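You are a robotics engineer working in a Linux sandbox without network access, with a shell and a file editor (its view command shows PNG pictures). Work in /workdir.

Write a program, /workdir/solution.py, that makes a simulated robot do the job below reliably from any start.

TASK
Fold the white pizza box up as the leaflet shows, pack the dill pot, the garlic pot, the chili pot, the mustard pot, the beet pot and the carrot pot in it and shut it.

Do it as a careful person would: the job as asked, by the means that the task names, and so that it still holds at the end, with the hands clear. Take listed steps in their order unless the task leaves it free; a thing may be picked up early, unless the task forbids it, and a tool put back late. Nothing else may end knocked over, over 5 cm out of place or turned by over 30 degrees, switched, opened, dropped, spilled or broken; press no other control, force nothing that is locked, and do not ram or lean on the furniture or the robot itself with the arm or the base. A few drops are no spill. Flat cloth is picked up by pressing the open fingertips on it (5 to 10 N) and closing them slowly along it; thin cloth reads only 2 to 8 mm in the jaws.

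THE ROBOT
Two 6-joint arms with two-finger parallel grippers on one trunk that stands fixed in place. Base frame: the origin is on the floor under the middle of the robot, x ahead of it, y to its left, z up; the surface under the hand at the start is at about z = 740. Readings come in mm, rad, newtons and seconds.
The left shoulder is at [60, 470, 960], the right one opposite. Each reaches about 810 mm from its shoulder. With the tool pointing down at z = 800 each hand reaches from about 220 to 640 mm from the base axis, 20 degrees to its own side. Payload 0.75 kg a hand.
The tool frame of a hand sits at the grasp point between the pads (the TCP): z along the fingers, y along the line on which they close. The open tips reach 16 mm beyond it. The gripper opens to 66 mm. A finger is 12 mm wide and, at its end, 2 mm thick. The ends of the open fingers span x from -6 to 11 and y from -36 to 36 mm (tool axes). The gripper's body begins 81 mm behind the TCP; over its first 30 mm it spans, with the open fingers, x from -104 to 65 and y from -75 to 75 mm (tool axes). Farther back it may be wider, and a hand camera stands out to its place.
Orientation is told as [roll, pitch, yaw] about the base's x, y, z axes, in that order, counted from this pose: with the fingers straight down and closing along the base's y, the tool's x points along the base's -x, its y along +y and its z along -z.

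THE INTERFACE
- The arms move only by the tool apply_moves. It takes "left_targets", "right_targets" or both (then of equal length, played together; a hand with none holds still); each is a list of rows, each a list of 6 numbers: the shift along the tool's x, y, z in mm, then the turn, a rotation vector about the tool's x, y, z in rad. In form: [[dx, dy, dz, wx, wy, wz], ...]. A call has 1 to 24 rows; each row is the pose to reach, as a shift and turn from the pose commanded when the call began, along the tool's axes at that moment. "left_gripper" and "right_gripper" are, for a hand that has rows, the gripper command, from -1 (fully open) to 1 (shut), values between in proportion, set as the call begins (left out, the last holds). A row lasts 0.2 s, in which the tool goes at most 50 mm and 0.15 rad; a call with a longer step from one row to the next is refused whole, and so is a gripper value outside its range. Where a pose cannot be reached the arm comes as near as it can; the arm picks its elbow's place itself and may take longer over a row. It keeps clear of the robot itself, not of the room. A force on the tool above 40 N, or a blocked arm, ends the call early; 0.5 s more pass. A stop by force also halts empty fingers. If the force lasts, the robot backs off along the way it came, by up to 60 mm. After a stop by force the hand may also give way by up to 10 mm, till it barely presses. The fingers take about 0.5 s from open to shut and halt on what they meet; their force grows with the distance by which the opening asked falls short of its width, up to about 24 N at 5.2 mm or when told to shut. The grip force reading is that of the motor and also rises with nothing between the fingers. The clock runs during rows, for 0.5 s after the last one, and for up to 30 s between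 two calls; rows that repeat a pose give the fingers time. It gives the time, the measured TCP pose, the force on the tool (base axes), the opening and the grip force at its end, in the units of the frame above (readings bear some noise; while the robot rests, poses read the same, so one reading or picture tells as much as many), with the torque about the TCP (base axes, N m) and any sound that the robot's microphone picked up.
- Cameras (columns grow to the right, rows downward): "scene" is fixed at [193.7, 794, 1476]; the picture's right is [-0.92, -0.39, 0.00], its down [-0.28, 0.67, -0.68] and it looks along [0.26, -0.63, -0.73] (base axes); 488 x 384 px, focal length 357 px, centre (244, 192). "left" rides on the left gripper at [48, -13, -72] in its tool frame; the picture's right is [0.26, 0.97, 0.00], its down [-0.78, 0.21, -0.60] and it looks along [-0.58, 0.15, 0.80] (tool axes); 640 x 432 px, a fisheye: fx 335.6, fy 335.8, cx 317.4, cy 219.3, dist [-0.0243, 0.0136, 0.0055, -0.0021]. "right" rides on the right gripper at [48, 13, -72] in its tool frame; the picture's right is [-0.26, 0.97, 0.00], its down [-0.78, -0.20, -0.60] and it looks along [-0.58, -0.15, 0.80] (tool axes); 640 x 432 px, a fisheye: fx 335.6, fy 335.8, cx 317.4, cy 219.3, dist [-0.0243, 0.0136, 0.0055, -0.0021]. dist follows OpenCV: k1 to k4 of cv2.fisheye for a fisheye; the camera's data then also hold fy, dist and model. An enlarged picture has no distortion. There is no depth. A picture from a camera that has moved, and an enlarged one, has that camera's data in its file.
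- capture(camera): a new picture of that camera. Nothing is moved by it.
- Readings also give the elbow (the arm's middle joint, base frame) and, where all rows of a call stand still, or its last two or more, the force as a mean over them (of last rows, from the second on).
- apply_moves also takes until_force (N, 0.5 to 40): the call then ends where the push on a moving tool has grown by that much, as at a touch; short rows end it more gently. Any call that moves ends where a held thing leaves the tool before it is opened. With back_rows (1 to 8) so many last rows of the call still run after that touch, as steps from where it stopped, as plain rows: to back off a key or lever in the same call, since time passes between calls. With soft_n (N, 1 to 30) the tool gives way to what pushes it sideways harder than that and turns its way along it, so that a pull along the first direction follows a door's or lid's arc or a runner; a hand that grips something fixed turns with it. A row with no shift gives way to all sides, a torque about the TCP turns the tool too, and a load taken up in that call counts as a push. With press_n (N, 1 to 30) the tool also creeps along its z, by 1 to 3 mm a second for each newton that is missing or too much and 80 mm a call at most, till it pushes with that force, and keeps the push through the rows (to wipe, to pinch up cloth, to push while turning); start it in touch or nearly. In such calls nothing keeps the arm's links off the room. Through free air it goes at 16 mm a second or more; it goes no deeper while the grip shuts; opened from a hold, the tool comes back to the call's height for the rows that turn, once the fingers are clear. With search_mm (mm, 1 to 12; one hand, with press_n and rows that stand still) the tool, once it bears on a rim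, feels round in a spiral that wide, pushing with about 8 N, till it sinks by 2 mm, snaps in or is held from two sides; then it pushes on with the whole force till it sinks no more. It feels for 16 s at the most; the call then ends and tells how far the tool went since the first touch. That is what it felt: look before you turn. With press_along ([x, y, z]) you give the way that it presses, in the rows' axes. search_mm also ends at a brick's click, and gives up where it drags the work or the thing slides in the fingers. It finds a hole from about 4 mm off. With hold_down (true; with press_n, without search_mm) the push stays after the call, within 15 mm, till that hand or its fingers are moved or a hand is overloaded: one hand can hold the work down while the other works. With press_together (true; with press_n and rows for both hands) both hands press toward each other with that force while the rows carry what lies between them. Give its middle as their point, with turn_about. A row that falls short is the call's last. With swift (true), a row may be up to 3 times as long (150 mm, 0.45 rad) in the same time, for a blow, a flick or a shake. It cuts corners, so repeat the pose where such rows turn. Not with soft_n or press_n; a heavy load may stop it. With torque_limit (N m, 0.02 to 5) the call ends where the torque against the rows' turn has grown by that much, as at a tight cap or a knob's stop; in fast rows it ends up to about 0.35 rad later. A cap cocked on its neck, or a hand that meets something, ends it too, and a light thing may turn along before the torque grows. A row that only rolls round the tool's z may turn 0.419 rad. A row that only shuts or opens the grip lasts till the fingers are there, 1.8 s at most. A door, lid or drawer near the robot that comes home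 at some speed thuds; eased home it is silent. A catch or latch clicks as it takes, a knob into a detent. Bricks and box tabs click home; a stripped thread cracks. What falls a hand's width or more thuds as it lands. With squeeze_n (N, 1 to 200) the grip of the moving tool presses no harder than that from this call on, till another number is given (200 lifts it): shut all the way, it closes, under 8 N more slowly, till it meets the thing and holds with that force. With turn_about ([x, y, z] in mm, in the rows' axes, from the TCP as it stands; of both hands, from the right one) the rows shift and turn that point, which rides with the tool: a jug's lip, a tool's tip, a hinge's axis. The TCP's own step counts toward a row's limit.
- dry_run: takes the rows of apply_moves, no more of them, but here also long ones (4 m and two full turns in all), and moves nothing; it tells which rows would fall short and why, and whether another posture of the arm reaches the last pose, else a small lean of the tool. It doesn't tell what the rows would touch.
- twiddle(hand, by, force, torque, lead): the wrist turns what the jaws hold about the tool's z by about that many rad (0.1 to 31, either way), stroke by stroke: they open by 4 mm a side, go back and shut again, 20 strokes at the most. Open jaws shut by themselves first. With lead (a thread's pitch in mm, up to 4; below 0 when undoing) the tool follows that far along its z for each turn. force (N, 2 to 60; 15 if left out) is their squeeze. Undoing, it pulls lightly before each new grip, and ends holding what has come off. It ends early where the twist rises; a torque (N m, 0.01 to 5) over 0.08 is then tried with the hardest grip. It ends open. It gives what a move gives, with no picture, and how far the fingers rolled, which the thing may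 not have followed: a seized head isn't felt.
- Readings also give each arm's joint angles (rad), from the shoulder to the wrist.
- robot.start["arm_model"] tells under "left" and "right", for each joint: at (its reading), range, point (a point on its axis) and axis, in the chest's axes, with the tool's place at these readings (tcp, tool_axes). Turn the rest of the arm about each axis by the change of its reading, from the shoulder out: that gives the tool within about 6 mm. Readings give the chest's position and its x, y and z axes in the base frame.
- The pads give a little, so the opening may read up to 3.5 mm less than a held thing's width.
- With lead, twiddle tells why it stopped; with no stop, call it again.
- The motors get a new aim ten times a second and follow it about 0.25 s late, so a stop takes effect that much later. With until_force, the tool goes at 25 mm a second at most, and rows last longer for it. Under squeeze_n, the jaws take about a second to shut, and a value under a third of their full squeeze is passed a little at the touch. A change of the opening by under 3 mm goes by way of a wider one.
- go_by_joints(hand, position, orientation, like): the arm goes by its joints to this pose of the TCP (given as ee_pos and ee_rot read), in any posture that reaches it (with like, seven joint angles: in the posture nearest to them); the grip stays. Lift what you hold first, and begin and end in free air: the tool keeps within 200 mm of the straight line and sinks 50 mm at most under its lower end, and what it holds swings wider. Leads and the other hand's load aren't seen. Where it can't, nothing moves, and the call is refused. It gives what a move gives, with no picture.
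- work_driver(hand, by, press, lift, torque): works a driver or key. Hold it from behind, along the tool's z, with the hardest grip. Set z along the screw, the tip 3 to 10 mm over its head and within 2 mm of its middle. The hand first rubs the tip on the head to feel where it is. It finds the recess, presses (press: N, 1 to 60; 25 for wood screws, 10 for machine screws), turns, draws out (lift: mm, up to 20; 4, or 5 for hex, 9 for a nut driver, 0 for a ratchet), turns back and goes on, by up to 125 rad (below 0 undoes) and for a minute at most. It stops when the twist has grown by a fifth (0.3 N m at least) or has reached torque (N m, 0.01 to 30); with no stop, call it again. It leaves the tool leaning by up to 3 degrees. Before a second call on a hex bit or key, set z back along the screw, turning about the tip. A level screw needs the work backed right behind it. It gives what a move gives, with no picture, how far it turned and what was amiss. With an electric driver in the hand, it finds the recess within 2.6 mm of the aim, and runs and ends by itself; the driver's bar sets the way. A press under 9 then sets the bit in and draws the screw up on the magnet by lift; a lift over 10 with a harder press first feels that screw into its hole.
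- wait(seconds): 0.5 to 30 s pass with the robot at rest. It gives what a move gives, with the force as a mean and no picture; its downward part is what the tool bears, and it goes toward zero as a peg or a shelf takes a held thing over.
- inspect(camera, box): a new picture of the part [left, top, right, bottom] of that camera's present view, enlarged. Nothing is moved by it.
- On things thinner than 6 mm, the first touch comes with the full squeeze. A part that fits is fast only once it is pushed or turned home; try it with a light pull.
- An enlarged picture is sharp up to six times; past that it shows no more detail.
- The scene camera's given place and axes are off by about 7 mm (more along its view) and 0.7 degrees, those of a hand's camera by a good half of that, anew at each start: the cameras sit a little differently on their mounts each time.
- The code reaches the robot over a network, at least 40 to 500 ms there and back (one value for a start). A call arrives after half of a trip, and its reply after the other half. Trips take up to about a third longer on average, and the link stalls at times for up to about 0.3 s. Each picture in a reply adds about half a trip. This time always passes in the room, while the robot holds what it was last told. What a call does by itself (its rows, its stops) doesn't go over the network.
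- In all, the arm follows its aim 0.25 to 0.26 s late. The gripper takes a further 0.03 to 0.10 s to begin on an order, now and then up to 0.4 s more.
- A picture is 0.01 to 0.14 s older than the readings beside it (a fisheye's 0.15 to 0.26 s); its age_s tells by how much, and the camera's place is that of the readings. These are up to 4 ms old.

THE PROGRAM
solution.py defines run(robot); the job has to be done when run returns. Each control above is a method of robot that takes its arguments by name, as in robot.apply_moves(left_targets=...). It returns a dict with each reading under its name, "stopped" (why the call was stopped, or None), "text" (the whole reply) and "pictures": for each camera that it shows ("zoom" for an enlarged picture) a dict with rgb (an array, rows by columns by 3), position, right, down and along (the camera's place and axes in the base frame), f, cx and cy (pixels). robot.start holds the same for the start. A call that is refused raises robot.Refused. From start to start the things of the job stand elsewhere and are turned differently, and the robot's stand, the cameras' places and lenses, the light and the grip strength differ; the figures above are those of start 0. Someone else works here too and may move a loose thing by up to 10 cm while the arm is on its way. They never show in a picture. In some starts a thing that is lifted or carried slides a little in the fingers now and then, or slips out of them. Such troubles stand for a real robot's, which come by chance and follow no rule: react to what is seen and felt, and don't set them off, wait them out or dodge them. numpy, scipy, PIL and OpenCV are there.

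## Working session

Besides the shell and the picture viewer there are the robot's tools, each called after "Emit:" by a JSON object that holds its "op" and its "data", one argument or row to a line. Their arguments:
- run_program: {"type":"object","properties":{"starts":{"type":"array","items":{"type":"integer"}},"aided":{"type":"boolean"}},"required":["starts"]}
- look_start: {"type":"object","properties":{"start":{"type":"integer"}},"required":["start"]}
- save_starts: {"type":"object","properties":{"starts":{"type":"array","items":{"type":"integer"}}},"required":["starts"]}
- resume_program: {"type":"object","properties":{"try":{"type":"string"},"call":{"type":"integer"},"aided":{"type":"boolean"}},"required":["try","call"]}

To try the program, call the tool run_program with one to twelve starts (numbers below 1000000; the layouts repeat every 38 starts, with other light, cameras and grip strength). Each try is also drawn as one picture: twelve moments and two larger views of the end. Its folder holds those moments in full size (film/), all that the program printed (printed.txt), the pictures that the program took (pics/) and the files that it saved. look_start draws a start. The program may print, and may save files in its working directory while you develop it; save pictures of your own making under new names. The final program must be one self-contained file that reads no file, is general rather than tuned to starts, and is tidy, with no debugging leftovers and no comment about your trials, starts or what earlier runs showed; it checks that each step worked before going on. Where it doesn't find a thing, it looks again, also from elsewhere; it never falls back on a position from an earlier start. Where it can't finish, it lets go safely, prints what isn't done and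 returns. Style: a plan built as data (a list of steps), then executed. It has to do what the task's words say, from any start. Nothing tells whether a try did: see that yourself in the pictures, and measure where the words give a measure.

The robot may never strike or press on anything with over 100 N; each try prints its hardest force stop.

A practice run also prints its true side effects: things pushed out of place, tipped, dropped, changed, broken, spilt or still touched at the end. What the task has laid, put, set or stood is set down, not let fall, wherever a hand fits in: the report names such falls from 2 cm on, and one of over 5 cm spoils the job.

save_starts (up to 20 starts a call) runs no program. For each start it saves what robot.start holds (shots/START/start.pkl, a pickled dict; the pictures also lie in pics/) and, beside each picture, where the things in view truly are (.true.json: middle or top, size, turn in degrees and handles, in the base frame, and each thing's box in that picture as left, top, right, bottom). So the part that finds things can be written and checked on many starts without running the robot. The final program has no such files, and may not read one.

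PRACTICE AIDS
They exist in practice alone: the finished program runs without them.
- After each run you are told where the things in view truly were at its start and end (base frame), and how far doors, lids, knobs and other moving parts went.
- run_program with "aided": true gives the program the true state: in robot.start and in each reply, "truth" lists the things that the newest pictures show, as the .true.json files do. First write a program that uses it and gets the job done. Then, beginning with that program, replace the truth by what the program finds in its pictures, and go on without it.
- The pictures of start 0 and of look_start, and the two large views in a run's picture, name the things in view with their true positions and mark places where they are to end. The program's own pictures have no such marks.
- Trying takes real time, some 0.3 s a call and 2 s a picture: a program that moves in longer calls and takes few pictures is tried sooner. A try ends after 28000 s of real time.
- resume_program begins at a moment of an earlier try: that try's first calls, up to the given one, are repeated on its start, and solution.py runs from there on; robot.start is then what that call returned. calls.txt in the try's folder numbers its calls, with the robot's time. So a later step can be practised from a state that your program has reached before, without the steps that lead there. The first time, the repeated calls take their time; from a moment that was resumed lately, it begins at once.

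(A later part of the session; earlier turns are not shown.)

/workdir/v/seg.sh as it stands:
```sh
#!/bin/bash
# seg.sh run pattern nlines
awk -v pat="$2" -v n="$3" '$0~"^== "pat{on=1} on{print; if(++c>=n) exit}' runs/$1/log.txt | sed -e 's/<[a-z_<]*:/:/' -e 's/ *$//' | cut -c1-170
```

```bash
cd /workdir; v/seg.sh 063_start88 "shut the" 130 | cut -c1-210
```

```text
== shut the lid 1745 t=2784 real 2580
1746 rise<look<_l2: A -15 64 255 B -8 -2 253 ph -2 w 66/0 F -1 0 -1 | 42 15 73 92 92 89 89 90 90 89 | -0 0 0
1747 swing: A -4 64 281 B 62 71 282 ph 1 w 66/0 F -1 -3 -0 | 42 15 73 92 92 89 89 90 90 89 | -0 0 0
1748 jaws: A -4 64 281 B 62 71 282 ph 1 w 66/0 F -1 -3 1 | 42 15 73 92 92 89 89 90 90 89 | -0 0 0
1749 TRACK 1 1.64 ok bw,l [403.2 168.6] -5.8 fw=90 wt=82 iw=98 bw=44 l=12 lf=73 ls=89 lfe=90 lbe=90 llw=93 rs=88 rfe=90 rbe=90 rlw=91 ERR [-0.1  1.2] -0.3 wt-6 iw+7 0.3s
1750 swing: l 314 175 79 w 44/0 F 0 0 1
1751 to: l 317 177 23 w 44/0 F -0 -0 2
1752 jaws: l 317 177 22 w 2/33 F -1 1 2
1753 move_box: l 323 213 23 w 2/32 F 2 -3 -3
1754 to: l 323 213 24 w 2/33 F 3 -2 -3
1755 correct: l 324 214 24 w 2/33 F 3 -3 -3
1756 jaws: l 325 215 24 w 30/0 F 1 -1 -4
1757 rise: l 323 218 73 w 30/0 F -1 -0 -2
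1758 swing: l 430 287 239 w 65/0 F -0 -1 -2
1759 jaws: l 430 287 240 w 65/0 F 0 -1 -2
1760 TRACK 1 1.60 ok  [410.7 204.6] -5.9 fw=90 wt=82 iw=98 bw=43 l=12 lf=73 ls=89 lfe=90 lbe=89 llw=93 rs=89 rfe=90 rbe=90 rlw=91 ERR [-0.2  0.4] -0.2 wt-6 iw+6 0.0s
1761 rise<look<_l2: A 30 53 257 B 30 -13 256 ph -1 w 65/0 F -1 -0 -2 | 42 15 73 92 92 89 89 90 90 89 | 36 -4 0
1762 swing: A 19 46 283 B 73 82 283 ph 0 w 65/0 F -1 -3 0 | 42 15 73 92 92 89 89 90 90 89 | 36 -4 0
1763 jaws: A 19 46 283 B 74 83 283 ph 0 w 65/0 F -1 -3 1 | 42 15 73 92 92 89 89 90 90 89 | 36 -4 0
1764 TRACK 1 1.95 ok bw,l [409.7 206.4] -5.9 fw=89 wt=82 iw=98 bw=46 l=9 lf=72 ls=91 lfe=90 lbe=91 llw=95 rs=87 rfe=90 rbe=91 rlw=92 ERR [-1.   2.1] -0.2 wt-6 iw+6 bw+5 l
1765 swing: R -520 -76 246 w 0/25 F -2 2 1 | 42 15 73 92 92 89 89 90 90 89 | -2 -1 0
1766 swing: R -297 -11 218 w 0/26 F -2 1 1 | 42 15 73 92 92 89 89 90 90 89 | -2 -1 0
1767 swing: R -200 129 135 w 0/25 F -3 1 1 | 42 15 73 92 92 89 89 90 90 89 | -2 -1 0
1768 to: R -163 115 74 w 0/26 F -2 0 2 | 42 15 73 92 92 89 89 90 90 89 | -2 -1 0
1769 correct: R -165 112 71 w 0/25 F -0 -0 -2 | 42 15 73 92 92 89 89 90 90 89 | -2 -1 0
1770 correct: R -170 112 64 w 0/25 F 4 -2 -3 | 42 15 73 92 92 89 89 90 90 89 | -2 -1 0
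1771 correct: R -169 113 65 w 0/25 F 3 -1 -2 | 42 15 73 92 92 89 89 90 90 89 | -2 -1 0
1772 __init__: R -167 111 59 w 0/25 F -3 -0 2 | 42 15 73 92 92 89 89 90 90 89 | -2 -1 0
1773 press: R -169 111 51 w 0/25 F -4 2 11 | 42 15 73 92 92 89 89 90 90 89 | -2 -1 0
1774 press: R -169 111 51 w 0/25 F -8 3 17 | 42 15 73 92 92 89 89 90 90 89 | -2 -1 0
1775 swing: A 93 0 240 B 155 0 218 ph -20 w 65/0 F -0 2 0 | 42 15 73 92 92 89 89 90 90 90 | -2 -1 0
1776 to: A 70 0 174 B 131 1 152 ph -20 w 65/0 F 1 -0 1 | 42 15 73 92 92 89 89 90 90 90 | -1 -1 0
1777 correct: A 68 0 174 B 130 0 152 ph -20 w 65/0 F 0 -1 -1 | 42 15 73 92 92 89 89 90 90 90 | -1 -1 0
1778 correct: A 70 1 174 B 132 1 151 ph -20 w 65/0 F 1 -3 -1 | 42 15 73 92 92 89 89 90 90 90 | -1 -1 0
1779 push_to: A -111 2 201 B -49 2 179 ph -19 w 66/0 F 1 3 1 | 42 24 73 92 92 89 89 90 90 90 | -1 -1 0
1780 push_to: A -148 0 178 B -86 1 156 ph -19 w 66/1 F 3 2 1 | 42 38 73 92 92 89 89 90 90 90 | -1 -1 0
1781 push_through: A -164 -0 158 B -100 0 142 ph -13 w 66/0 F 3 4 1 | 42 47 73 92 92 89 89 90 90 90 | -1 -2 -0
1782 push_through: A -177 -1 138 B -111 -0 130 ph -6 w 66/1 F 2 4 0 | 42 54 73 92 92 89 89 90 90 90 | -1 -2 -0
1783 push_through: A -188 0 113 B -122 0 114 ph 0 w 66/0 F 2 4 0 | 42 62 73 92 92 89 89 90 90 90 | -2 -3 -0
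1784 push_through: A -197 -0 79 B -132 -0 93 ph 12 w 66/0 F 3 4 1 | 42 72 73 92 92 89 89 90 90 89 | -2 -3 -0
1785 push_through: A -186 0 80 B -133 0 95 ph 16 w 56/0 F 4 5 1 | 42 71 73 92 92 89 89 90 90 89 | -2 -3 -0
1786 push_through: A -175 1 80 B -134 1 97 ph 22 w 44/0 F 2 4 2 | 42 75 83 92 92 89 89 90 90 89 | -2 -3 -0
1787 push_through: A -162 4 77 B -136 3 95 ph 35 w 32/0 F 2 4 0 | 42 77 110 92 92 89 89 90 90 89 | -2 -3 -0
1788 push_through: A -163 4 63 B -136 3 82 ph 35 w 33/3 F -2 1 1 | 42 81 114 92 92 89 89 90 90 89 | -1 -1 0
1789 push_through: A -164 2 62 B -137 2 80 ph 35 w 32/1 F -1 -1 -1 | 42 82 112 92 92 89 89 90 90 89 | -0 -1 0  !! stopped in row 2 (left hand): the held thing left the to
1790 push_through: A -164 1 71 B -138 1 89 ph 34 w 32/1 F -6 -5 -1 | 42 79 104 92 92 89 89 90 90 89 | 1 -0 1
1791 push_through: A -167 0 68 B -141 0 86 ph 34 w 32/1 F 3 5 1 | 42 80 97 92 92 89 89 90 90 89 | 1 -0 1
1792 push_through: A -199 -0 90 B -134 -0 103 ph 11 w 66/0 F -4 -5 -0 | 42 80 74 92 92 89 89 90 90 89 | 1 -1 0
1793 push_through: A -189 1 93 B -135 1 108 ph 16 w 56/0 F 3 4 1 | 42 80 74 92 92 89 89 90 90 89 | 1 -1 0
1794 push_through: A -176 0 93 B -135 0 109 ph 22 w 44/0 F 3 3 1 | 42 80 74 92 92 89 89 90 90 89 | 1 -1 0
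1795 push_through: A -159 2 90 B -132 2 108 ph 34 w 32/0 F 3 4 0 | 42 74 92 92 92 89 89 90 90 89 | 7 7 3
1796 push_through: A -160 0 80 B -133 0 98 ph 34 w 32/0 F 3 5 1 | 42 77 93 92 92 89 89 90 90 89 | 8 8 3
1797 push_through: A -163 -0 74 B -136 0 92 ph 34 w 32/1 F 2 3 2 | 42 79 87 92 92 89 89 90 90 89 | 9 9 4
1798 push_through: A -161 1 67 B -135 1 85 ph 34 w 32/0 F 2 2 2 | 42 81 88 92 92 89 89 90 90 89 | 10 11 4
1799 push_through: A -200 -1 88 B -135 -1 101 ph 12 w 66/0 F -4 -5 -1 | 42 81 74 92 92 89 89 90 90 89 | 11 11 4
1800 push_through: A -187 0 91 B -134 0 106 ph 16 w 56/0 F 2 4 1 | 42 81 74 92 92 89 89 90 90 89 | 11 11 4
1801 push_through: A -176 0 92 B -135 0 108 ph 22 w 44/0 F 4 4 1 | 42 81 74 92 92 89 89 90 90 89 | 11 11 4
1802 push_through: A -154 2 87 B -128 2 105 ph 34 w 32/0 F 3 4 1 | 42 74 92 92 92 89 89 90 90 89 | 13 13 5
1803 push_through: A -156 -0 78 B -130 -0 96 ph 34 w 32/1 F 3 5 2 | 42 77 90 91 92 89 89 90 90 89 | 13 14 5
1804 push_through: A -159 -0 70 B -132 0 88 ph 34 w 32/1 F 3 4 1 | 42 80 87 91 92 89 89 90 90 89 | 13 14 5
1805 push_through: A -159 -2 68 B -133 -2 86 ph 34 w 32/1 F 3 5 3 | 42 80 85 91 92 89 89 90 90 89 | 13 14 5
>> Trouble (shut the lid): the lid flap stands on the front wall
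1806 let_go: R -163 113 60 w 19/0 F 4 0 6 | 42 80 85 91 92 89 89 90 90 89 | 13 17 6
1807 let_go: R -208 133 64 w 20/0 F 3 -0 -3 | 42 80 85 91 92 89 89 90 90 89 | 5 50 17
1808 rise: R -208 134 102 w 20/0 F 3 -0 -1 | 42 80 85 91 92 89 89 90 90 89 | 5 50 17
1809 swing: R -209 134 98 w 20/0 F 0 1 1 | 42 80 85 91 92 89 89 90 90 89 | 5 50 17
1810 swing: R -230 131 135 w 66/0 F 4 -1 -2 | 42 80 85 91 92 89 89 90 90 89 | 6 50 17
1811 swing: R -254 132 185 w 66/0 F 2 -0 -2 | 42 80 85 91 92 89 89 90 90 89 | 6 50 17
1812 swing: R -278 150 229 w 66/0 F 3 -1 -0 | 42 80 85 91 92 89 89 90 90 89 | 6 50 17
1813 swing: R -494 22 259 w 66/0 F 2 -2 -1 | 42 80 85 91 92 89 89 90 90 89 | 6 50 17
1814 swing: R -636 85 254 w 66/0 F -2 1 0 | 42 80 85 91 92 89 89 90 90 89 | 6 50 17
1815 swing: R -623 68 251 w 66/0 F -1 2 -0 | 42 80 85 91 92 89 89 90 90 89 | 6 50 17
1816 let_go: A -168 -5 74 B -125 -4 103 ph 34 w 52/1 F -4 -4 -0 | 42 75 75 91 92 89 89 90 90 89 | 5 50 17
1817 let_go: A -171 -2 131 B -128 -2 160 ph 34 w 52/0 F -1 0 -2 | 42 56 74 91 92 89 89 90 90 89 | 6 50 17
1818 swing: A -170 -1 128 B -127 -1 157 ph 35 w 52/0 F -0 -0 1 | 42 56 74 91 92 89 89 90 90 89 | 6 50 17
1819 swing: A -84 49 230 B -21 37 246 ph 14 w 66/0 F -2 -3 0 | 42 46 74 91 92 89 89 90 88 89 | 6 50 17
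1820 swing: A -17 141 265 B 47 125 265 ph -0 w 66/0 F -1 -3 1 | 49 46 74 91 92 89 89 88 88 89 | 6 50 17
1821 swing: A -56 64 283 B 10 71 284 ph 0 w 66/0 F 2 4 -1 | 49 46 74 91 92 89 89 88 88 89 | 6 50 17
1822 jaws: A -56 64 284 B 10 71 284 ph 0 w 66/0 F 1 3 -1 | 49 46 74 91 92 89 89 88 88 89 | 6 50 17
1823 TRACK 1 0.55 no bw,l [389.2 201.9] 10.7 fw=97 wt=82 iw=98 bw=46 l=46 lf=70 ls=90 lfe=87 lbe=91 llw=95 rs=88 rfe=90 rbe=91 rlw=92 ERR [ 0.9 -6.4] -0.1 fw+8 wt-5 iw+6 
1824 swing: A -21 73 310 B 18 19 310 ph -0 w 66/0 F 1 3 -2 | 49 46 74 91 92 89 89 88 88 89 | 6 50 17
1825 jaws: A -21 73 310 B 18 19 309 ph -0 w 66/0 F 2 3 -2 | 49 46 74 91 92 89 89 88 88 89 | 6 50 17
1826 TRACK 2 0.85 no bw,l [387.7 206.7] 10.7 fw=92 wt=82 iw=98 bw=47 l=47 lf=68 ls=89 lfe=90 lbe=91 llw=95 rs=88 rfe=90 rbe=91 rlw=93 ERR [ 0.4 -1.5] -0.2 wt-5 iw+6 lf-6 
1827 swing: A -68 27 418 B -41 87 418 ph -0 w 66/0 F 3 3 -3 | 49 46 74 91 92 89 89 88 88 89 | 6 50 17
1828 jaws: A -68 27 418 B -41 87 418 ph -0 w 66/0 F 2 3 -3 | 49 46 74 91 92 89 89 88 88 89 | 6 50 17
1829 TRACK 3 1.26 ok bw,l [386.7 209. ] 10.6 fw=89 wt=82 iw=98 bw=51 l=44 lf=68 ls=90 lfe=90 lbe=88 llw=93 rs=87 rfe=90 rbe=88 rlw=91 ERR [-0.2  1. ] -0.2 wt-5 iw+6 lf-6 
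1830 swing: A -10 12 286 B -15 78 286 ph -0 w 66/0 F -2 -2 1 | 49 46 74 91 92 89 89 88 88 89 | -1 -0 0
1831 jaws: A -10 13 286 B -14 78 286 ph -0 w 66/0 F -2 -2 2 | 49 46 74 91 92 89 89 88 88 89 | -1 -0 0
1832 TRACK 1 1.77 ok bw,l [387.4 209.6] 10.8 fw=90 wt=82 iw=98 bw=50 l=45 lf=68 ls=88 lfe=90 lbe=89 llw=92 rs=88 rfe=90 rbe=88 rlw=92 ERR [0.6 1.4] -0.0 wt-6 iw+6 lf-5 0.
1833 swing: l 306 198 198 w 44/0 F 1 -1 2
1834 swing: l 303 192 82 w 44/0 F 0 -1 1
1835 to: l 299 193 26 w 44/0 F 0 -0 1
1836 correct: l 300 195 22 w 44/0 F -2 1 1
1837 correct: l 300 196 22 w 44/0 F -2 2 0
1838 correct: l 301 191 24 w 44/0 F -1 1 -0
1839 correct: l 300 194 23 w 44/0 F 2 -2 -1
1840 jaws: l 302 195 23 w 2/33 F 2 -2 -0
1841 move_box: l 324 219 24 w 2/33 F 2 -2 -1
1842 to: l 325 220 24 w 2/32 F -1 -0 -1
1843 jaws: l 326 220 24 w 30/0 F 0 0 -2
1844 rise: l 323 222 72 w 30/0 F 0 1 -2
1845 swing: l 382 224 241 w 66/0 F 1 -0 -2
1846 jaws: l 382 224 241 w 66/0 F 2 0 -2
1847 TRACK 1 1.62 ok  [410.  209.5] -5.5 fw=90 wt=82 iw=98 bw=51 l=43 lf=70 ls=91 lfe=90 lbe=88 llw=94 rs=87 rfe=90 rbe=89 rlw=92 ERR [-1.5  0.6] -0.4 wt-5 iw+6 lf-4 0.1s
1848 rise<look<_l2: A -107 49 259 B -45 30 259 ph 0 w 66/0 F -0 -0 -2 | 49 46 74 91 92 89 89 88 88 89 | -18 -47 -16
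1849 swing: A -60 24 286 B 5 27 286 ph -0 w 66/0 F -2 -2 1 | 49 46 74 91 92 89 89 88 88 89 | -18 -47 -16
1850 jaws: A -59 24 285 B 6 28 285 ph 0 w 66/0 F -2 -3 1 | 49 46 74 91 92 89 89 88 88 89 | -18 -47 -16
1851 TRACK 1 1.62 ok bw,l [410.2 210.1] -5.5 fw=89 wt=82 iw=98 bw=52 l=43 lf=67 ls=91 lfe=90 lbe=88 llw=95 rs=86 rfe=90 rbe=89 rlw=91 ERR [-0.7  1.1] -0.3 wt-5 iw+6 lf-6 
1852 swing: R -528 -70 226 w 0/26 F -2 2 0 | 49 46 74 91 92 89 89 88 88 89 | -1 -1 0
1853 swing: R -309 -16 197 w 0/25 F -2 1 2 | 49 46 74 91 92 89 89 88 88 89 | -1 -1 0
1854 swing: R -205 132 111 w 0/26 F -2 1 2 | 49 46 74 91 92 89 89 88 88 89 | -1 -1 0
1855 to: R -171 121 56 w 0/26 F -3 1 2 | 49 46 74 91 92 89 89 88 88 89 | -1 -1 0
1856 correct: R -171 117 58 w 0/26 F -3 1 1 | 49 46 74 91 92 89 89 88 88 89 | -1 -1 0
1857 correct: R -171 114 58 w 0/25 F -3 0 -0 | 49 46 74 91 92 89 89 88 88 89 | -1 -1 0
1858 correct: R -172 115 57 w 0/26 F 3 -1 -2 | 49 46 74 91 92 89 89 88 88 89 | -1 -1 0
1859 __init__: R -170 120 50 w 0/26 F -3 1 2 | 49 46 74 91 92 89 89 88 88 89 | -1 -1 0
1860 press: R -176 123 26 w 0/26 F -0 -0 1 | 49 46 74 91 92 90 89 88 88 89 | -0 -1 1
1861 leave: R -175 121 29 w 0/26 F -1 1 -1 | 49 46 74 91 92 90 89 88 88 89 | 0 -2 2
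1862 leave: R -209 138 82 w 0/25 F 2 -1 -2 | 49 45 74 91 92 90 89 88 88 89 | 0 -2 2
1863 swing: R -360 -44 181 w 66/0 F 1 -1 -2 | 49 45 74 91 92 90 89 88 88 89 | 0 -2 2
1864 swing: R -558 -55 218 w 66/0 F 2 -2 -1 | 49 45 74 91 92 90 89 88 88 89 | 0 -2 2
1865 swing: R -627 73 255 w 66/0 F 2 -3 -0 | 48 45 74 91 92 90 89 88 88 89 | 0 -2 1
>> Trouble (shut the lid): the right hand has missed the box
1866 swing: A -22 136 267 B 42 120 267 ph -0 w 66/0 F -1 -3 1 | 48 45 74 91 92 90 89 88 88 89 | 0 -2 1
1867 swing: A -53 63 282 B 12 70 283 ph 0 w 66/0 F 1 3 -2 | 48 45 74 91 92 90 89 88 88 89 | 0 -2 1
1868 jaws: A -54 63 282 B 12 69 283 ph 0 w 66/0 F 1 3 -2 | 48 45 74 91 92 90 89 88 88 89 | 0 -2 1
1869 TRACK 1 1.48 ok bw,l [413.8 210.3] -4.3 fw=89 wt=82 iw=98 bw=52 l=42 lf=66 ls=91 lfe=90 lbe=88 llw=94 rs=87 rfe=90 rbe=89 rlw=91 ERR [-0.6  1. ] -0.2 wt-5 iw+6 l-4 l
1870 swing: A -56 63 283 B 10 67 283 ph 0 w 66/0 F 1 3 -2 | 48 45 74 91 92 90 89 88 88 89 | -1 -0 0
1871 jaws: A -56 63 283 B 10 67 283 ph 0 w 66/0 F 1 2 -1 | 48 45 74 91 92 90 89 88 88 89 | -1 -0 0
1872 TRACK 1 1.33 ok bw,l [413.5 210.2] -4.3 fw=89 wt=82 iw=98 bw=51 l=42 lf=66 ls=91 lfe=90 lbe=88 llw=94 rs=86 rfe=90 rbe=89 rlw=91 ERR [-0.6  0.9] -0.3 wt-5 iw+6 lf-8 
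```

```bash
cd /workdir; for f in runs/0{58,59,60,61,62,63}_*/log.txt; do awk -v f=$f '/^== /{s=$0} /!!/{ n=split($0,a,"!!"); split($2,b,"[<:]"); m=a[2]; sub(/ stopped in row [0-9]+ /,"",m); gsub(/[0-9.]+/,"N",m); sub(/ [0-9]+ t=.*/,"",s); print s "|" b[1] "|" substr(m,1,50)}' $f; done | sort | uniq -c | sort -rn | head -50
```

```text
     98 == roll the inner wall over until its tabs click|press|(left hand): the held thing left the tool; 
     39 == roll the inner wall over until its tabs click|press| heard: click, click
     39 == fold up one side wall|press|(left hand): the force on the tool passed its limi
     35 == fold up the other side wall|press|(left hand): the force on the tool passed its limi
     33 == fold in the left front ear|press|(left hand): the force on the tool passed its limi
     30 == fold up the right lid wing|press|(left hand): the held thing left the tool; 
     25 == roll the inner wall over until its tabs click|jaws| heard: click, click
     22 == fold up the left lid wing|press|(left hand): the force on the tool passed its limi
     17 == fold up the other side wall|press|(left hand): the held thing left the tool; 
     17 == fold up the front wall|press|(left hand): the held thing left the tool; 
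     14 == fold up the right lid wing|press|(left hand): the force on the tool passed its limi
     13 == fold up the front wall|stroke|(left hand): the held thing left the tool; 
     13 == fold up one side wall|press|(left hand): the held thing left the tool; 
     11 == fold up the lid flap|press|(left hand): the held thing left the tool; 
     11 == fold in the right back ear|press|(left hand): the held thing left the tool; 
     10 == crease the inner wall|press|(left hand): the held thing left the tool; 
      9 == fold in the left back ear|press|(left hand): the force on the tool passed its limi
      5 == roll the inner wall over until its tabs click|leave|(left hand): the held thing left the tool; 
      5 == fold in the right front ear|press|(left hand): the force on the tool passed its limi
      5 == fold in the left front ear|press|(left hand): the held thing left the tool; 
      5 == crease the inner wall|press|(left hand): the force on the tool passed its limi
      4 == roll the inner wall over until its tabs click|press| heard: click, click |(left hand): the held thing 
      4 == fold in the right front ear|press|(left hand): the held thing left the tool; 
      4 == fold in the left back ear|press|(left hand): the held thing left the tool; 
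      3 == shut the lid|push_through|(left hand): the held thing left the tool; 
      3 == roll the inner wall over until its tabs click|press|(left hand): the force on the tool passed its limi
      3 == roll the inner wall over until its tabs click|jaws|(left hand): the held thing left the tool; 
      2 == fold up the lid flap|press|(left hand): the force on the tool passed its limi
      2 == fold up the left lid wing|press|(left hand): the held thing left the tool; 
      2 == fold up the front wall|press|(left hand): the force on the tool passed its limi
      2 == fold up the back wall and the lid|to|(left hand): the arm was blocked (hand on somethin
      2 == fold in the right back ear|press|(left hand): the force on the tool passed its limi
      1 == shut the lid|shut_lid|(left hand): the force on the tool passed its limi
      1 == shut the lid|push_through|(left hand): the force on the tool passed its limi
      1 == roll the inner wall over until its tabs click|to|(left hand): the force on the tool passed its limi
      1 == roll the inner wall over until its tabs click|swing| right hand out of reach, : row N (row N: the arm 
      1 == roll the inner wall over until its tabs click|prop_front|(left hand): the force on the tool passed its limi
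      1 == roll the inner wall over until its tabs click|press|(right hand): the force on the tool passed its lim
      1 == roll the inner wall over until its tabs click|press| heard: click, click |(right hand): the force on t
      1 == roll the inner wall over until its tabs click|let_go| right hand out of reach, : row N (row N: the arm 
      1 == roll the inner wall over until its tabs click|jaws| heard: click, click |(left hand): the held thing 
      1 == pack the six pots|to|(right hand): the held thing left the tool; 
      1 == pack the six pots|to|(left hand): the force on the tool passed its limi
      1 == move pots out of the way|to| heard: thud, thud
      1 == fold up the right lid wing|to|(left hand): the force on the tool passed its limi
      1 == fold up the back wall and the lid|raise_lid|(right hand): the force on the tool passed its lim
      1 == fold up the back wall and the lid|press|(right hand): the force on the tool passed its lim
      1 == fold in the left back ear|wait| stopped (left hand): the force on the tool passed
      1 == crease the inner wall|wait| stopped (left hand): the force on the tool passed
      1 == crease the inner wall|press| left hand out of reach, : row N (row N: joint N a
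```

```bash
cd /workdir; sed -n 328,390p src/5_fold.py; cat src/6_pots.py
```

```text
def fold_ear(bot, side, end):
    """Swing an ear in, past square, so that it stays in."""
    settle_box(bot)
    name, passes = f'{side} {end} ear', EAR_PASSES if end == 'front' else EAR_PASSES[:2] + [SQUARE_PASS]
    ear_site(bot, side, end, EAR_PASSES[0])[0].look()
    for _ in range(5):
        ear_pass = next((p for p in passes if bot.box.angle[name] < p.below), None)
        if ear_pass is None:
            break
        if ear_site(bot, side, end, ear_pass)[0].free < .35:
            move_box(bot, bot.box.centre + [-20, 0, 0], bot.box.yaw)
        site, spot, sweep = ear_site(bot, side, end, ear_pass)
        site.swivel = sweep[0][0]
        outside = spot + 7 * level(site.swivel)
        site.hover(outside, 1.5, 66)
        bot.left.go(site.pose(outside + 12 * UP, 1.5, 66), step=15)
        site.plant(spot, 1.5, 66, 25)
        site.down = 17
        for site.swivel, width in sweep[1:]:
            lean = np.degrees(1.8 / max(width, 20))
            site.press(spot, lean, turn=.08)
            site.regulate(19)
            site.press(spot, lean, width, 2, jaws=width)
        bot.wait(ear_pass.seconds)
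        site.slide_jaws(5, 26, 14, 20)
        site.swivel += ear_pass.unwind * np.sign(spot[1])
        site.press(spot, 4, 26)
        site.slide_jaws(3, 56, 9, 15)
        site.leave(((0, 0, 77), 3, 56))
        site.look()
    return bot.box.angle[name] > passes[-1].below - 4


def straighten_sides(bot):
    """Push the side walls upright again where they have sagged outward."""
    bot.look((0, -30), tuple(SIDES), height=240)
    for name in SIDES:
        if bot.box.angle[name] < 83:
            site = flap_site(bot, name)
            site.hover((-22, 0), 2, 66, 75)
            site.plant((-22, 0, 3), 2, 66, 20)
            site.down = 12
            site.slide_jaws(9, 22, 12, 15)
            bot.wait(3)
            site.slide_jaws(5, 56, 9, 20)
            site.leave(((0, 0, 75), 5, 56))
            site.look()


def on_inner_wall(box, r):
    """A point on the inner wall's outer face, r from its hinge, in the front wall's site."""
    a, b, c = np.cumsum([box.angle[name] for name in FRONT])
    return 1.5 * UP + 47.9 * rising(a) + 6.8 * rising(b) + r * rising(c) + 1.5 * rising(c - 90)


def prop_front(site, angle):
    """Plant the inner finger on the base and push the front wall up to this angle with the outer one."""
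    box, arm = site.box, site.arm
    for _ in range(6):
        ridge, edge = on_inner_wall(box, 0)[0], on_inner_wall(box, 47)[0]
        if box.angle['front wall'] > 38:

# -------------------------------------------------------------------------------------------------------------- pots

PLACES_IN_BOX = [(x, y) for y in (37, -33) for x in (52, 0, -52)]


def in_box(box, p):
    return box.angle['front wall'] > 80 and abs(box.local(p)[:2]).max() < 75


def see_pots(bot, pic):
    """Note the pots that a picture shows. A packed pot is known by its place, which is surer than its colour."""
    packed, seen = {name: p for name, p in bot.pots.items() if in_box(bot.box, p)}, {}
    for name, p in find_pots(pic, bot.box).items():
        if name not in packed or in_box(bot.box, p):
            seen[next((other for other, q in packed.items() if norm(p - q) < POT_RADIUS), name)] = p
    bot.pots.update(seen)
    return seen


def survey_pots(bot):
    """Look over the table in front of the box until all six pots are found."""
    bot.left.park()
    bot.pots = {name: p for name, p in bot.pots.items() if in_box(bot.box, p)}
    views = []
    for k, (x, y, heading) in enumerate(((400, -50, 40), (350, -300, 110), (450, -150, -20), (350, -150, 100),
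                                         (300, 0, 40), (560, -230, 0), (300, -200, 0))):
        if k > 2 and len(bot.pots) == len(POTS):
            break
        views.append(bot.view(bot.right, vec(x, y, TABLE), heading, 360))
        see_pots(bot, views[-1])
    if len(bot.pots) < len(POTS):
        bot.right.park()
        for at, heading in product(((0, 0), (150, -100), (0, 250)), (0, -90)):
            if len(bot.pots) < len(POTS):
                bot.left.rise(250)
                see_pots(bot, bot.view(bot.left, bot.box.at(*at), heading, 380))
        bot.left.park()
    if len(bot.pots) < len(POTS):
        raise Trouble('not found: the ' + ', the '.join(name for name in POTS if name not in bot.pots))
    known = np.r_[list(bot.pots.values()), bot.box.balls(PANELS)[:, :3]]
    spots, bot.things = bare_spots(views, known), find_things(views, known)
    bot.bare_spots = spots[spots[:, 0] > min(370, *(p[0] for p in bot.pots.values()))]  # well clear of the table's edge


def obstacles(bot, name):
    """What the fingers must keep clear of when they hold this pot, as circles (x, y, radius)."""
    box = bot.box
    out = [(*p[:2], POT_RADIUS) for other, p in bot.pots.items() if other != name]
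    if box.angle['front wall'] > 80:
        for u, m in product(np.linspace(-88, 88, 17), (1, -1)):
            out += [(*box.at(m * 87, u)[:2], 9), (*box.at(u, m * 88)[:2], 9)]
    return np.array(out)


def best_grasp(bot, name, side, at, tilt, spin, headings=None):
    """The best pose for holding this pot at `at`, or None. After a failed try the hand may come nearer to things."""
    if headings is None:
        ahead = bearing(at - SHOULDER[side])
        headings = ahead + (np.arange(-180, 180, 15) if tilt == 0 else np.arange(-60, 61, 15))
    circles, options = obstacles(bot, name), [(-.2 - bot.retries, None)]
    for heading in headings:
        R = tool(heading, tilt, spin)
        p = at + 10 * UP - R @ TIP
        free = min(room(side, p, R), room(side, p + 62 * UP, R) + .3)
        if free > .3:
            fingers = at - 15 * np.tan(np.radians(tilt)) * level(heading) + np.outer((30, -30), R[:, 1])
            clear = (norm(fingers[:, None, :2] - circles[:, :2]) - circles[:, 2]).min() - 8
            if clear > 1:
                crowded = max(0, 24 - gap(bot.things, balls(side, p, R, 60)))
                merit = min(free, 1) + min(clear, 16) / 8 - abs(inverse(side, p, R)[5]) / 6 - crowded / 6
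                options.append((merit, (p, R)))
    return max(options, key=lambda option: option[0])[1]


def plan_carry(bot, name, goals, arms, tilts=(0, 10, 20, 28, 36, 44), headings=None):
    """An arm, its tilt and spin, and the first of the goals to which it can take the pot; or None."""
    for tilt, arm in product(tilts, arms):
        for spin in (0, 180)[:1 + (tilt > 0)]:
            if best_grasp(bot, name, arm.side, bot.pots[name], tilt, spin):
                for goal in goals:
                    put = best_grasp(bot, name, arm.side, goal, tilt, spin, headings)
                    if put:
                        return arm, tilt, spin, goal, put
    return None


def carry(bot, name, arm, tilt, spin, goal, put):
    """Pick a pot up and set it down at the goal."""
    (bot.left if arm is bot.right else bot.right).park()
    for _ in range(4):
        expected = bot.pots[name]
        take = best_grasp(bot, name, arm.side, expected, tilt, spin)
        if take is None:
            raise Trouble(f'the {name} has moved out of reach')
        p, R = take
        arm.rise(80)
        arm.swing(p + 80 * UP, R, width=60, squeeze_n=200)
        if name not in see_pots(bot, arm.picture()):
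            del bot.pots[name]
            raise Trouble(f'the {name} is no longer there')
        if norm(bot.pots[name] - expected) < 14:
            break
    else:
        raise Trouble(f'the {name} does not stay put')
    p = p + bot.pots[name] - expected
    arm.to((p + 32 * UP, R), step=20, within=2.5, tries=2)
    arm.to((p, R), step=12, within=4, tries=2)
    arm.jaws(0, 5)
    if not 35 < arm.opening() < 46:
        raise Trouble(f'the {name} is not in the fingers')
    higher = (arm.pose()[0] - p) * UP
    p, put = p + higher, (put[0] + higher, put[1])
    lift = (62 if in_box(bot.box, goal) or in_box(bot.box, expected) else 44) * UP
    try:
        arm.to((p + lift, R), step=15, within=5, tries=2)
        if arm.opening() > 35:
            arm.swing(put[0] + lift, put[1])
        if arm.opening() < 35:
            raise Trouble(f'the {name} slipped out')
        arm.to((put[0] + 8 * UP, put[1]), step=12, tries=0)
        if arm.pose()[0][2] > put[0][2] + 18:
            raise Trouble(f'something is in the way of the {name}')
    except Trouble:
        del bot.pots[name]
        if arm.opening() > 35:
            arm.rise(70)
            arm.swing(p + lift, R)
            arm.go((p, R), step=8)
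        raise
    arm.correct(put[0] + 8 * UP, put[1], within=2, tries=2)
    arm.go((put[0] - UP, put[1]), step=3)
    arm.jaws(54)
    arm.rise(85)
    bot.pots[name] = goal


def free_spots(bot, name, card, distance):
    """Bare spots on the table, away from the other pots and at this distance from the card; less after a failed try."""
    spots, closer = bot.bare_spots + (bot.box.centre[2] - TABLE) * UP, min(3 * bot.retries, 9)
    others = np.array([p for other, p in bot.pots.items() if other != name])
    return spots[(distance_to(card, spots) > distance - closer) & (distance_to(others, spots) > 62 - closer)]


def clear_way(bot):
    """Move the pots that stand where the blank is going to be folded."""
    box = bot.box
    goal, yaw = work_pose(bot)
    bot.clear_from = max(bot.clear_from, goal[1])
    poses = [Box(box.centre + u * (goal - box.centre), box.yaw + u * (yaw - box.yaw)) for u in np.linspace(0, 1, 8)]
    poses += [Box(goal + (drift, -14, 0), yaw) for drift in (-14, 0)]
    swept = np.concatenate([pose.balls(PANELS) for pose in poses])

    def nearer_than(distance):
        return [name for name, p in bot.pots.items() if distance_to(swept, p[None])[0] < POT_RADIUS + distance]

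    survey_pots(bot)
    for _ in range(2 * len(POTS)):
        for name in sorted(nearer_than(21), key=lambda n: bot.pots[n][1]):
            spots = free_spots(bot, name, swept, POT_RADIUS + 32)
            plan = plan_carry(bot, name, sorted(spots, key=lambda p: norm(p - SHOULDER['left'])), (bot.right, bot.left))
            if plan:
                carry(bot, name, *plan)
                break
        else:
            break
    bot.right.park()
    return not nearer_than(8 - 4 * bot.retries)


def pack_one(bot):
    """Put one more pot into the box, or else bring one to where the left hand reaches it."""
    box = bot.box
    todo = [name for name, p in bot.pots.items() if not in_box(box, p)]
    todo.sort(key=lambda name: norm(bot.pots[name] - SHOULDER['left']))
    packed = [p for p in bot.pots.values() if in_box(box, p)]
    places = [box.at(x, y, 3) for x, y in PLACES_IN_BOX + list(product(range(-58, 59, 6), range(-36, 41, 6)))]
    places = [p for p in places if all(norm(p - other) > 2 * POT_RADIUS + 4 for other in packed)]
    for name in todo:
        plan = plan_carry(bot, name, places[:12], (bot.left,), (0, 10), box.yaw + vec(0, 180))
        if plan:
            carry(bot, name, *plan)
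            see_pots(bot, bot.look(height=260))
            return
    for name in todo:
        spots = free_spots(bot, name, box.bent(COVER, (0, 0)).balls(PANELS), 63)
        spots = spots[norm((spots - SHOULDER['left'])[:, :2]) < 578]
        plan = plan_carry(bot, name, sorted(spots, key=lambda p: norm(p - SHOULDER['right'])), (bot.right, bot.left))
        if plan:
            carry(bot, name, *plan)
            return
    raise Trouble('no pot can be brought to the box')


def pack_pots(bot):
    settle_box(bot, 300, 165)
    survey_pots(bot)
    for _ in range(3 * len(POTS)):
        if all(in_box(bot.box, p) for p in bot.pots.values()):
            break
        pack_one(bot)
    bot.right.park()
    seen = set()
    for heading in (0, 90, -90):
        if len(seen) < len(POTS):
            shown = see_pots(bot, bot.look(heading=heading, height=260))
            seen |= {name for name, p in shown.items() if in_box(bot.box, p)}
    bot.pots = {name: bot.pots[name] for name in seen}
    return len(seen) == len(POTS)
```

```bash
cd /workdir; grep -l "push_through.*held thing" runs/0{58,59,60,61,62,63}_*/log.txt; for f in $(grep -l "push_through.*held thing" runs/0{58,59,60,61,62}_*/log.txt); do echo $f; grep -B3 -A9 "push_through.*held thing" $f | sed -e 's/<[a-z_<]*:/:/' | cut -c1-260; done; grep -B8 -A6 "the arm was blocked" runs/0{58,59,60,61,62,63}_*/log.txt | sed -e 's/<[a-z_<]*:/:/' | cut -c1-200; grep -B8 -A6 "thud" runs/0{58,59,60,61,62,63}_*/log.txt | sed -e 's/<[a-z_<]*:/:/' | cut -c1-200
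```

```text
runs/061_start75/log.txt
runs/062_start86/log.txt
runs/063_start88/log.txt
runs/061_start75/log.txt
1981 push_through: A -153 -35 146 B -87 -33 146 ph 0 w 66/0 F 14 3 25 | 51 59 8 92 85 89 89 89 88 90 | -22 -35 -11  
1982 push_through: A -160 -40 122 B -95 -37 136 ph 13 w 66/0 F 17 6 33 | 51 58 8 92 91 92 89 89 88 90 | -27 -40 -13  
1983 push_through: A -157 -38 117 B -100 -36 132 ph 16 w 58/7 F 9 -6 26 | 51 57 8 92 90 92 89 89 88 90 | -31 -44 -15  
1984 push_through: A -178 -2 86 B -137 -2 102 ph 22 w 44/0 F -2 -1 1 | 51 72 -31 92 90 92 89 89 88 90 | -32 -45 -15  !! stopped in row 12 (left hand): the held thing left the tool; 
>> Trouble (shut the lid): the lid does not go down
1985 let_go: R -166 101 63 w 20/0 F 2 -1 -1 | 51 72 -31 92 90 92 89 89 88 89 | -32 -45 -15  
1986 let_go: R -184 116 112 w 20/0 F 3 -1 -3 | 51 72 -31 92 90 92 89 89 88 89 | -32 -45 -15  
1987 swing: R -185 117 106 w 20/0 F 1 0 1 | 51 72 -31 92 90 92 89 89 88 89 | -32 -45 -15  
1988 swing: R -329 60 289 w 66/0 F 4 0 -0 | 51 72 -31 92 90 92 92 89 88 89 | -33 -46 -15  
1989 swing: R -597 22 269 w 66/0 F 2 -3 0 | 51 72 -31 92 90 92 92 89 88 89 | -33 -46 -15  
1990 swing: R -618 68 261 w 66/0 F -1 3 0 | 51 72 -30 92 90 92 92 89 88 89 | -33 -46 -15  
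1991 let_go: A -190 -6 95 B -131 -6 118 ph 21 w 64/0 F -1 -2 -1 | 51 68 -7 92 90 92 92 89 88 89 | -33 -46 -15  
1992 let_go: A -209 6 140 B -149 6 162 ph 20 w 64/0 F -1 -1 -2 | 51 68 -7 92 90 92 92 89 88 89 | -33 -46 -15  
runs/062_start86/log.txt
1609 push_through: A -161 4 76 B -135 3 95 ph 35 w 32/1 F 2 4 1 | 42 77 111 92 88 90 89 89 90 90 | -1 0 0  
1610 push_through: A -163 1 67 B -137 1 86 ph 35 w 32/0 F 3 5 1 | 42 80 111 92 88 90 89 89 90 90 | -1 0 0  
1611 push_through: A -164 2 57 B -134 2 78 ph 35 w 36/1 F -4 -3 2 | 42 83 111 92 88 90 89 89 90 90 | -1 0 0  
1612 push_through: A -164 3 54 B -134 3 75 ph 35 w 36/1 F -4 -4 0 | 42 84 108 92 88 90 89 89 90 90 | 1 3 1  !! stopped in row 2 (left hand): the held thing left the tool; 
>> Trouble (shut the lid): the lid does not go down
1613 let_go: R -164 113 60 w 17/0 F 3 -1 -3 | 42 83 117 92 88 90 89 89 90 89 | 1 3 1  
1614 let_go: R -203 134 86 w 20/0 F 3 -1 -3 | 42 84 91 92 88 90 89 89 90 89 | 9 6 2  
1615 rise: R -201 133 128 w 20/0 F 3 -1 -2 | 42 84 91 92 88 90 90 89 90 89 | 9 7 2  
1616 swing: R -202 133 124 w 20/0 F 0 0 1 | 42 84 91 92 88 90 90 89 90 89 | 9 7 2  
1617 swing: R -220 132 171 w 66/0 F 3 -1 -2 | 42 84 91 92 88 90 90 89 90 89 | 9 7 2  
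1618 swing: R -244 133 211 w 66/0 F 4 -1 -2 | 42 84 91 92 88 90 90 89 90 89 | 9 7 2  
1619 swing: R -268 147 248 w 66/0 F 3 -0 -1 | 42 84 91 92 88 90 90 89 90 89 | 9 7 2  
1620 swing: R -429 21 290 w 66/0 F 3 -2 1 | 42 84 91 92 88 90 90 89 90 89 | 9 7 2  
runs/060_start53/log.txt-1444 to: r 357 124 12 w 0/24 F -2 -2 -1 
runs/060_start53/log.txt-1445 __init__: r 359 127 4 w 0/24 F -3 -5 3 
runs/060_start53/log.txt-1446 press: r 360 128 4 w 0/24 F -5 -11 19 
runs/060_start53/log.txt-site ('back wall',) 1 0 3.55
runs/060_start53/log.txt-1447 swing: A 207 1 74 B 236 1 74 ph 0 w 30/0 F -0 -1 1 | -0 -0 73 93 87 89 89 88 90 89 | -1 -0 -0  
runs/060_start53/log.txt-1448 to: A 226 1 18 B 257 2 18 ph 0 w 32/5 F 10 3 7 | -0 -0 29 93 87 89 89 88 90 89 | -1 -1 -0  
runs/060_start53/log.txt-1449 to: A 227 0 14 B 259 2 14 ph 0 w 32/6 F 13 4 8 | -0 -0 23 93 87 89 89 88 90 89 | -1 -1 -0  
runs/060_start53/log.txt-1450 to: A 223 -2 18 B 256 -1 18 ph 0 w 33/8 F 17 3 7 | -0 -0 30 93 87 89 89 88 90 89 | -1 -1 -0  
runs/060_start53/log.txt:1451 to: A 226 -3 19 B 256 -2 19 ph 1 w 31/0 F 2 -2 1 | -0 -0 31 93 87 89 89 88 90 89 | -2 -1 -0  !! stopped in row 1 (left hand): the arm was blocked (hand on something outsi
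runs/060_start53/log.txt-1452 to: A 207 -0 18 B 238 -1 18 ph 0 w 31/1 F 0 -0 1 | -0 -0 59 93 87 89 89 88 90 89 | -6 -2 -1  
runs/060_start53/log.txt-1453 raise_lid: A 218 -4 18 B 220 -4 18 ph -0 w 2/32 F 1 2 2 | -0 0 90 93 87 89 89 88 90 89 | -5 -5 -1  
runs/060_start53/log.txt-1454 raise_lid: A 102 -1 200 B 103 -1 202 ph 50 w 2/32 F 1 3 -1 | -0 14 80 93 87 89 89 88 90 89 | -5 -3 0 1 
runs/060_start53/log.txt-1455 wait: A 102 -1 200 B 103 -1 202 ph 51 w 2/32 F 1 3 0 | -0 13 80 93 87 89 89 88 90 89 | -5 -4 0 1 
runs/060_start53/log.txt-1456 raise_lid: A 186 -2 123 B 187 -2 124 ph 21 w 2/32 F -0 -3 -1 | -0 3 82 93 87 89 89 88 90 89 | -4 -5 0  
runs/060_start53/log.txt-1457 jaws: A 167 -2 116 B 205 -1 130 ph 21 w 40/0 F -0 -2 -0 | -0 -1 62 93 87 89 89 88 90 89 | -5 -5 0  
--
runs/060_start69/log.txt-1546 to: r 342 102 16 w 0/24 F 1 1 -2 
runs/060_start69/log.txt-1547 __init__: r 345 108 11 w 0/24 F -2 -3 2 
runs/060_start69/log.txt-1548 press: r 346 108 10 w 0/24 F -3 -6 18 
runs/060_start69/log.txt-1549 press: r 346 108 10 w 0/24 F -1 -3 22 
runs/060_start69/log.txt-site ('back wall',) 1 0 3.40
runs/060_start69/log.txt-1550 swing: A 208 -0 75 B 238 -0 75 ph -0 w 30/0 F -0 0 2 | -0 -0 73 93 88 89 89 88 88 89 | 4 -1 -0  
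runs/060_start69/log.txt-1551 to: A 228 -2 19 B 260 -1 20 ph 1 w 32/5 F 11 -1 8 | -0 -0 28 93 88 89 89 88 88 89 | 4 -0 -0  
runs/060_start69/log.txt-1552 to: A 228 -2 16 B 260 -1 17 ph 1 w 32/8 F 17 -2 9 | -0 -0 24 93 88 89 89 88 88 89 | 4 -1 -0  
runs/060_start69/log.txt:1553 to: A 230 -2 17 B 261 -1 18 ph 1 w 30/0 F 2 -1 2 | -0 -0 25 93 88 89 89 88 88 89 | 4 -1 -0  !! stopped in row 1 (left hand): the arm was blocked (hand on something outsid
runs/060_start69/log.txt-1554 to: A 210 -3 18 B 240 -3 18 ph 0 w 30/0 F 0 -1 2 | -0 0 63 93 88 89 89 88 88 89 | 2 -0 0  
runs/060_start69/log.txt-1555 to: A 203 -1 16 B 233 -1 16 ph 0 w 30/0 F 0 -0 1 | -0 0 66 93 88 89 89 88 88 89 | -4 -0 0  
runs/060_start69/log.txt-1556 raise_lid: A 216 -1 16 B 218 -1 16 ph 0 w 2/33 F -1 2 7 | -0 0 90 93 88 89 89 88 88 89 | -4 -0 0  
runs/060_start69/log.txt-1557 raise_lid: A 102 1 200 B 103 1 201 ph 51 w 2/33 F 1 4 -2 | -0 13 80 93 88 89 89 88 88 89 | -3 -2 -0 1 
runs/060_start69/log.txt-1558 wait: A 102 -1 201 B 103 -0 202 ph 51 w 2/32 F 2 1 0 | -0 12 80 93 88 89 89 88 88 89 | -3 -2 -0 1 
runs/060_start69/log.txt-1559 raise_lid: A 186 -3 122 B 188 -3 123 ph 21 w 2/33 F -0 -4 -2 | -0 3 82 93 88 89 89 88 88 89 | -1 -4 -0 1 
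runs/059_start45/log.txt-114 to: l 624 82 12 w 60/0 F 2 -1 1 
runs/059_start45/log.txt-115 to: l 621 87 1 w 60/0 F 4 -4 -0 
runs/059_start45/log.txt-116 to: l 623 84 10 w 60/0 F -1 1 -1 
runs/059_start45/log.txt-117 jaws: l 625 82 16 w 41/23 F 5 -3 -2 
runs/059_start45/log.txt-118 to: l 624 87 37 w 41/23 F 7 -4 -2 
runs/059_start45/log.txt-119 to: l 622 86 44 w 41/23 F 6 -4 -3 
runs/059_start45/log.txt-120 to: l 621 85 45 w 41/23 F 7 -6 -2 
runs/059_start45/log.txt-121 swing: l 344 -100 39 w 41/23 F 2 -6 -1 
runs/059_start45/log.txt:122 to: l 345 -99 18 w 41/23 F -0 0 1 !! heard: thud, thud
runs/059_start45/log.txt-123 to: l 345 -98 15 w 41/23 F -2 5 1 
runs/059_start45/log.txt-124 to: l 346 -102 18 w 41/23 F -0 1 -1 
runs/059_start45/log.txt-125 carry: l 347 -101 14 w 41/23 F -1 2 6 
runs/059_start45/log.txt-126 jaws: l 347 -102 14 w 54/0 F 0 -0 0 
runs/059_start45/log.txt-127 rise: l 347 -100 83 w 54/0 F 0 -1 -2 
runs/059_start45/log.txt-128 swing: l 404 144 210 w 66/0 F 3 -3 -0 
```

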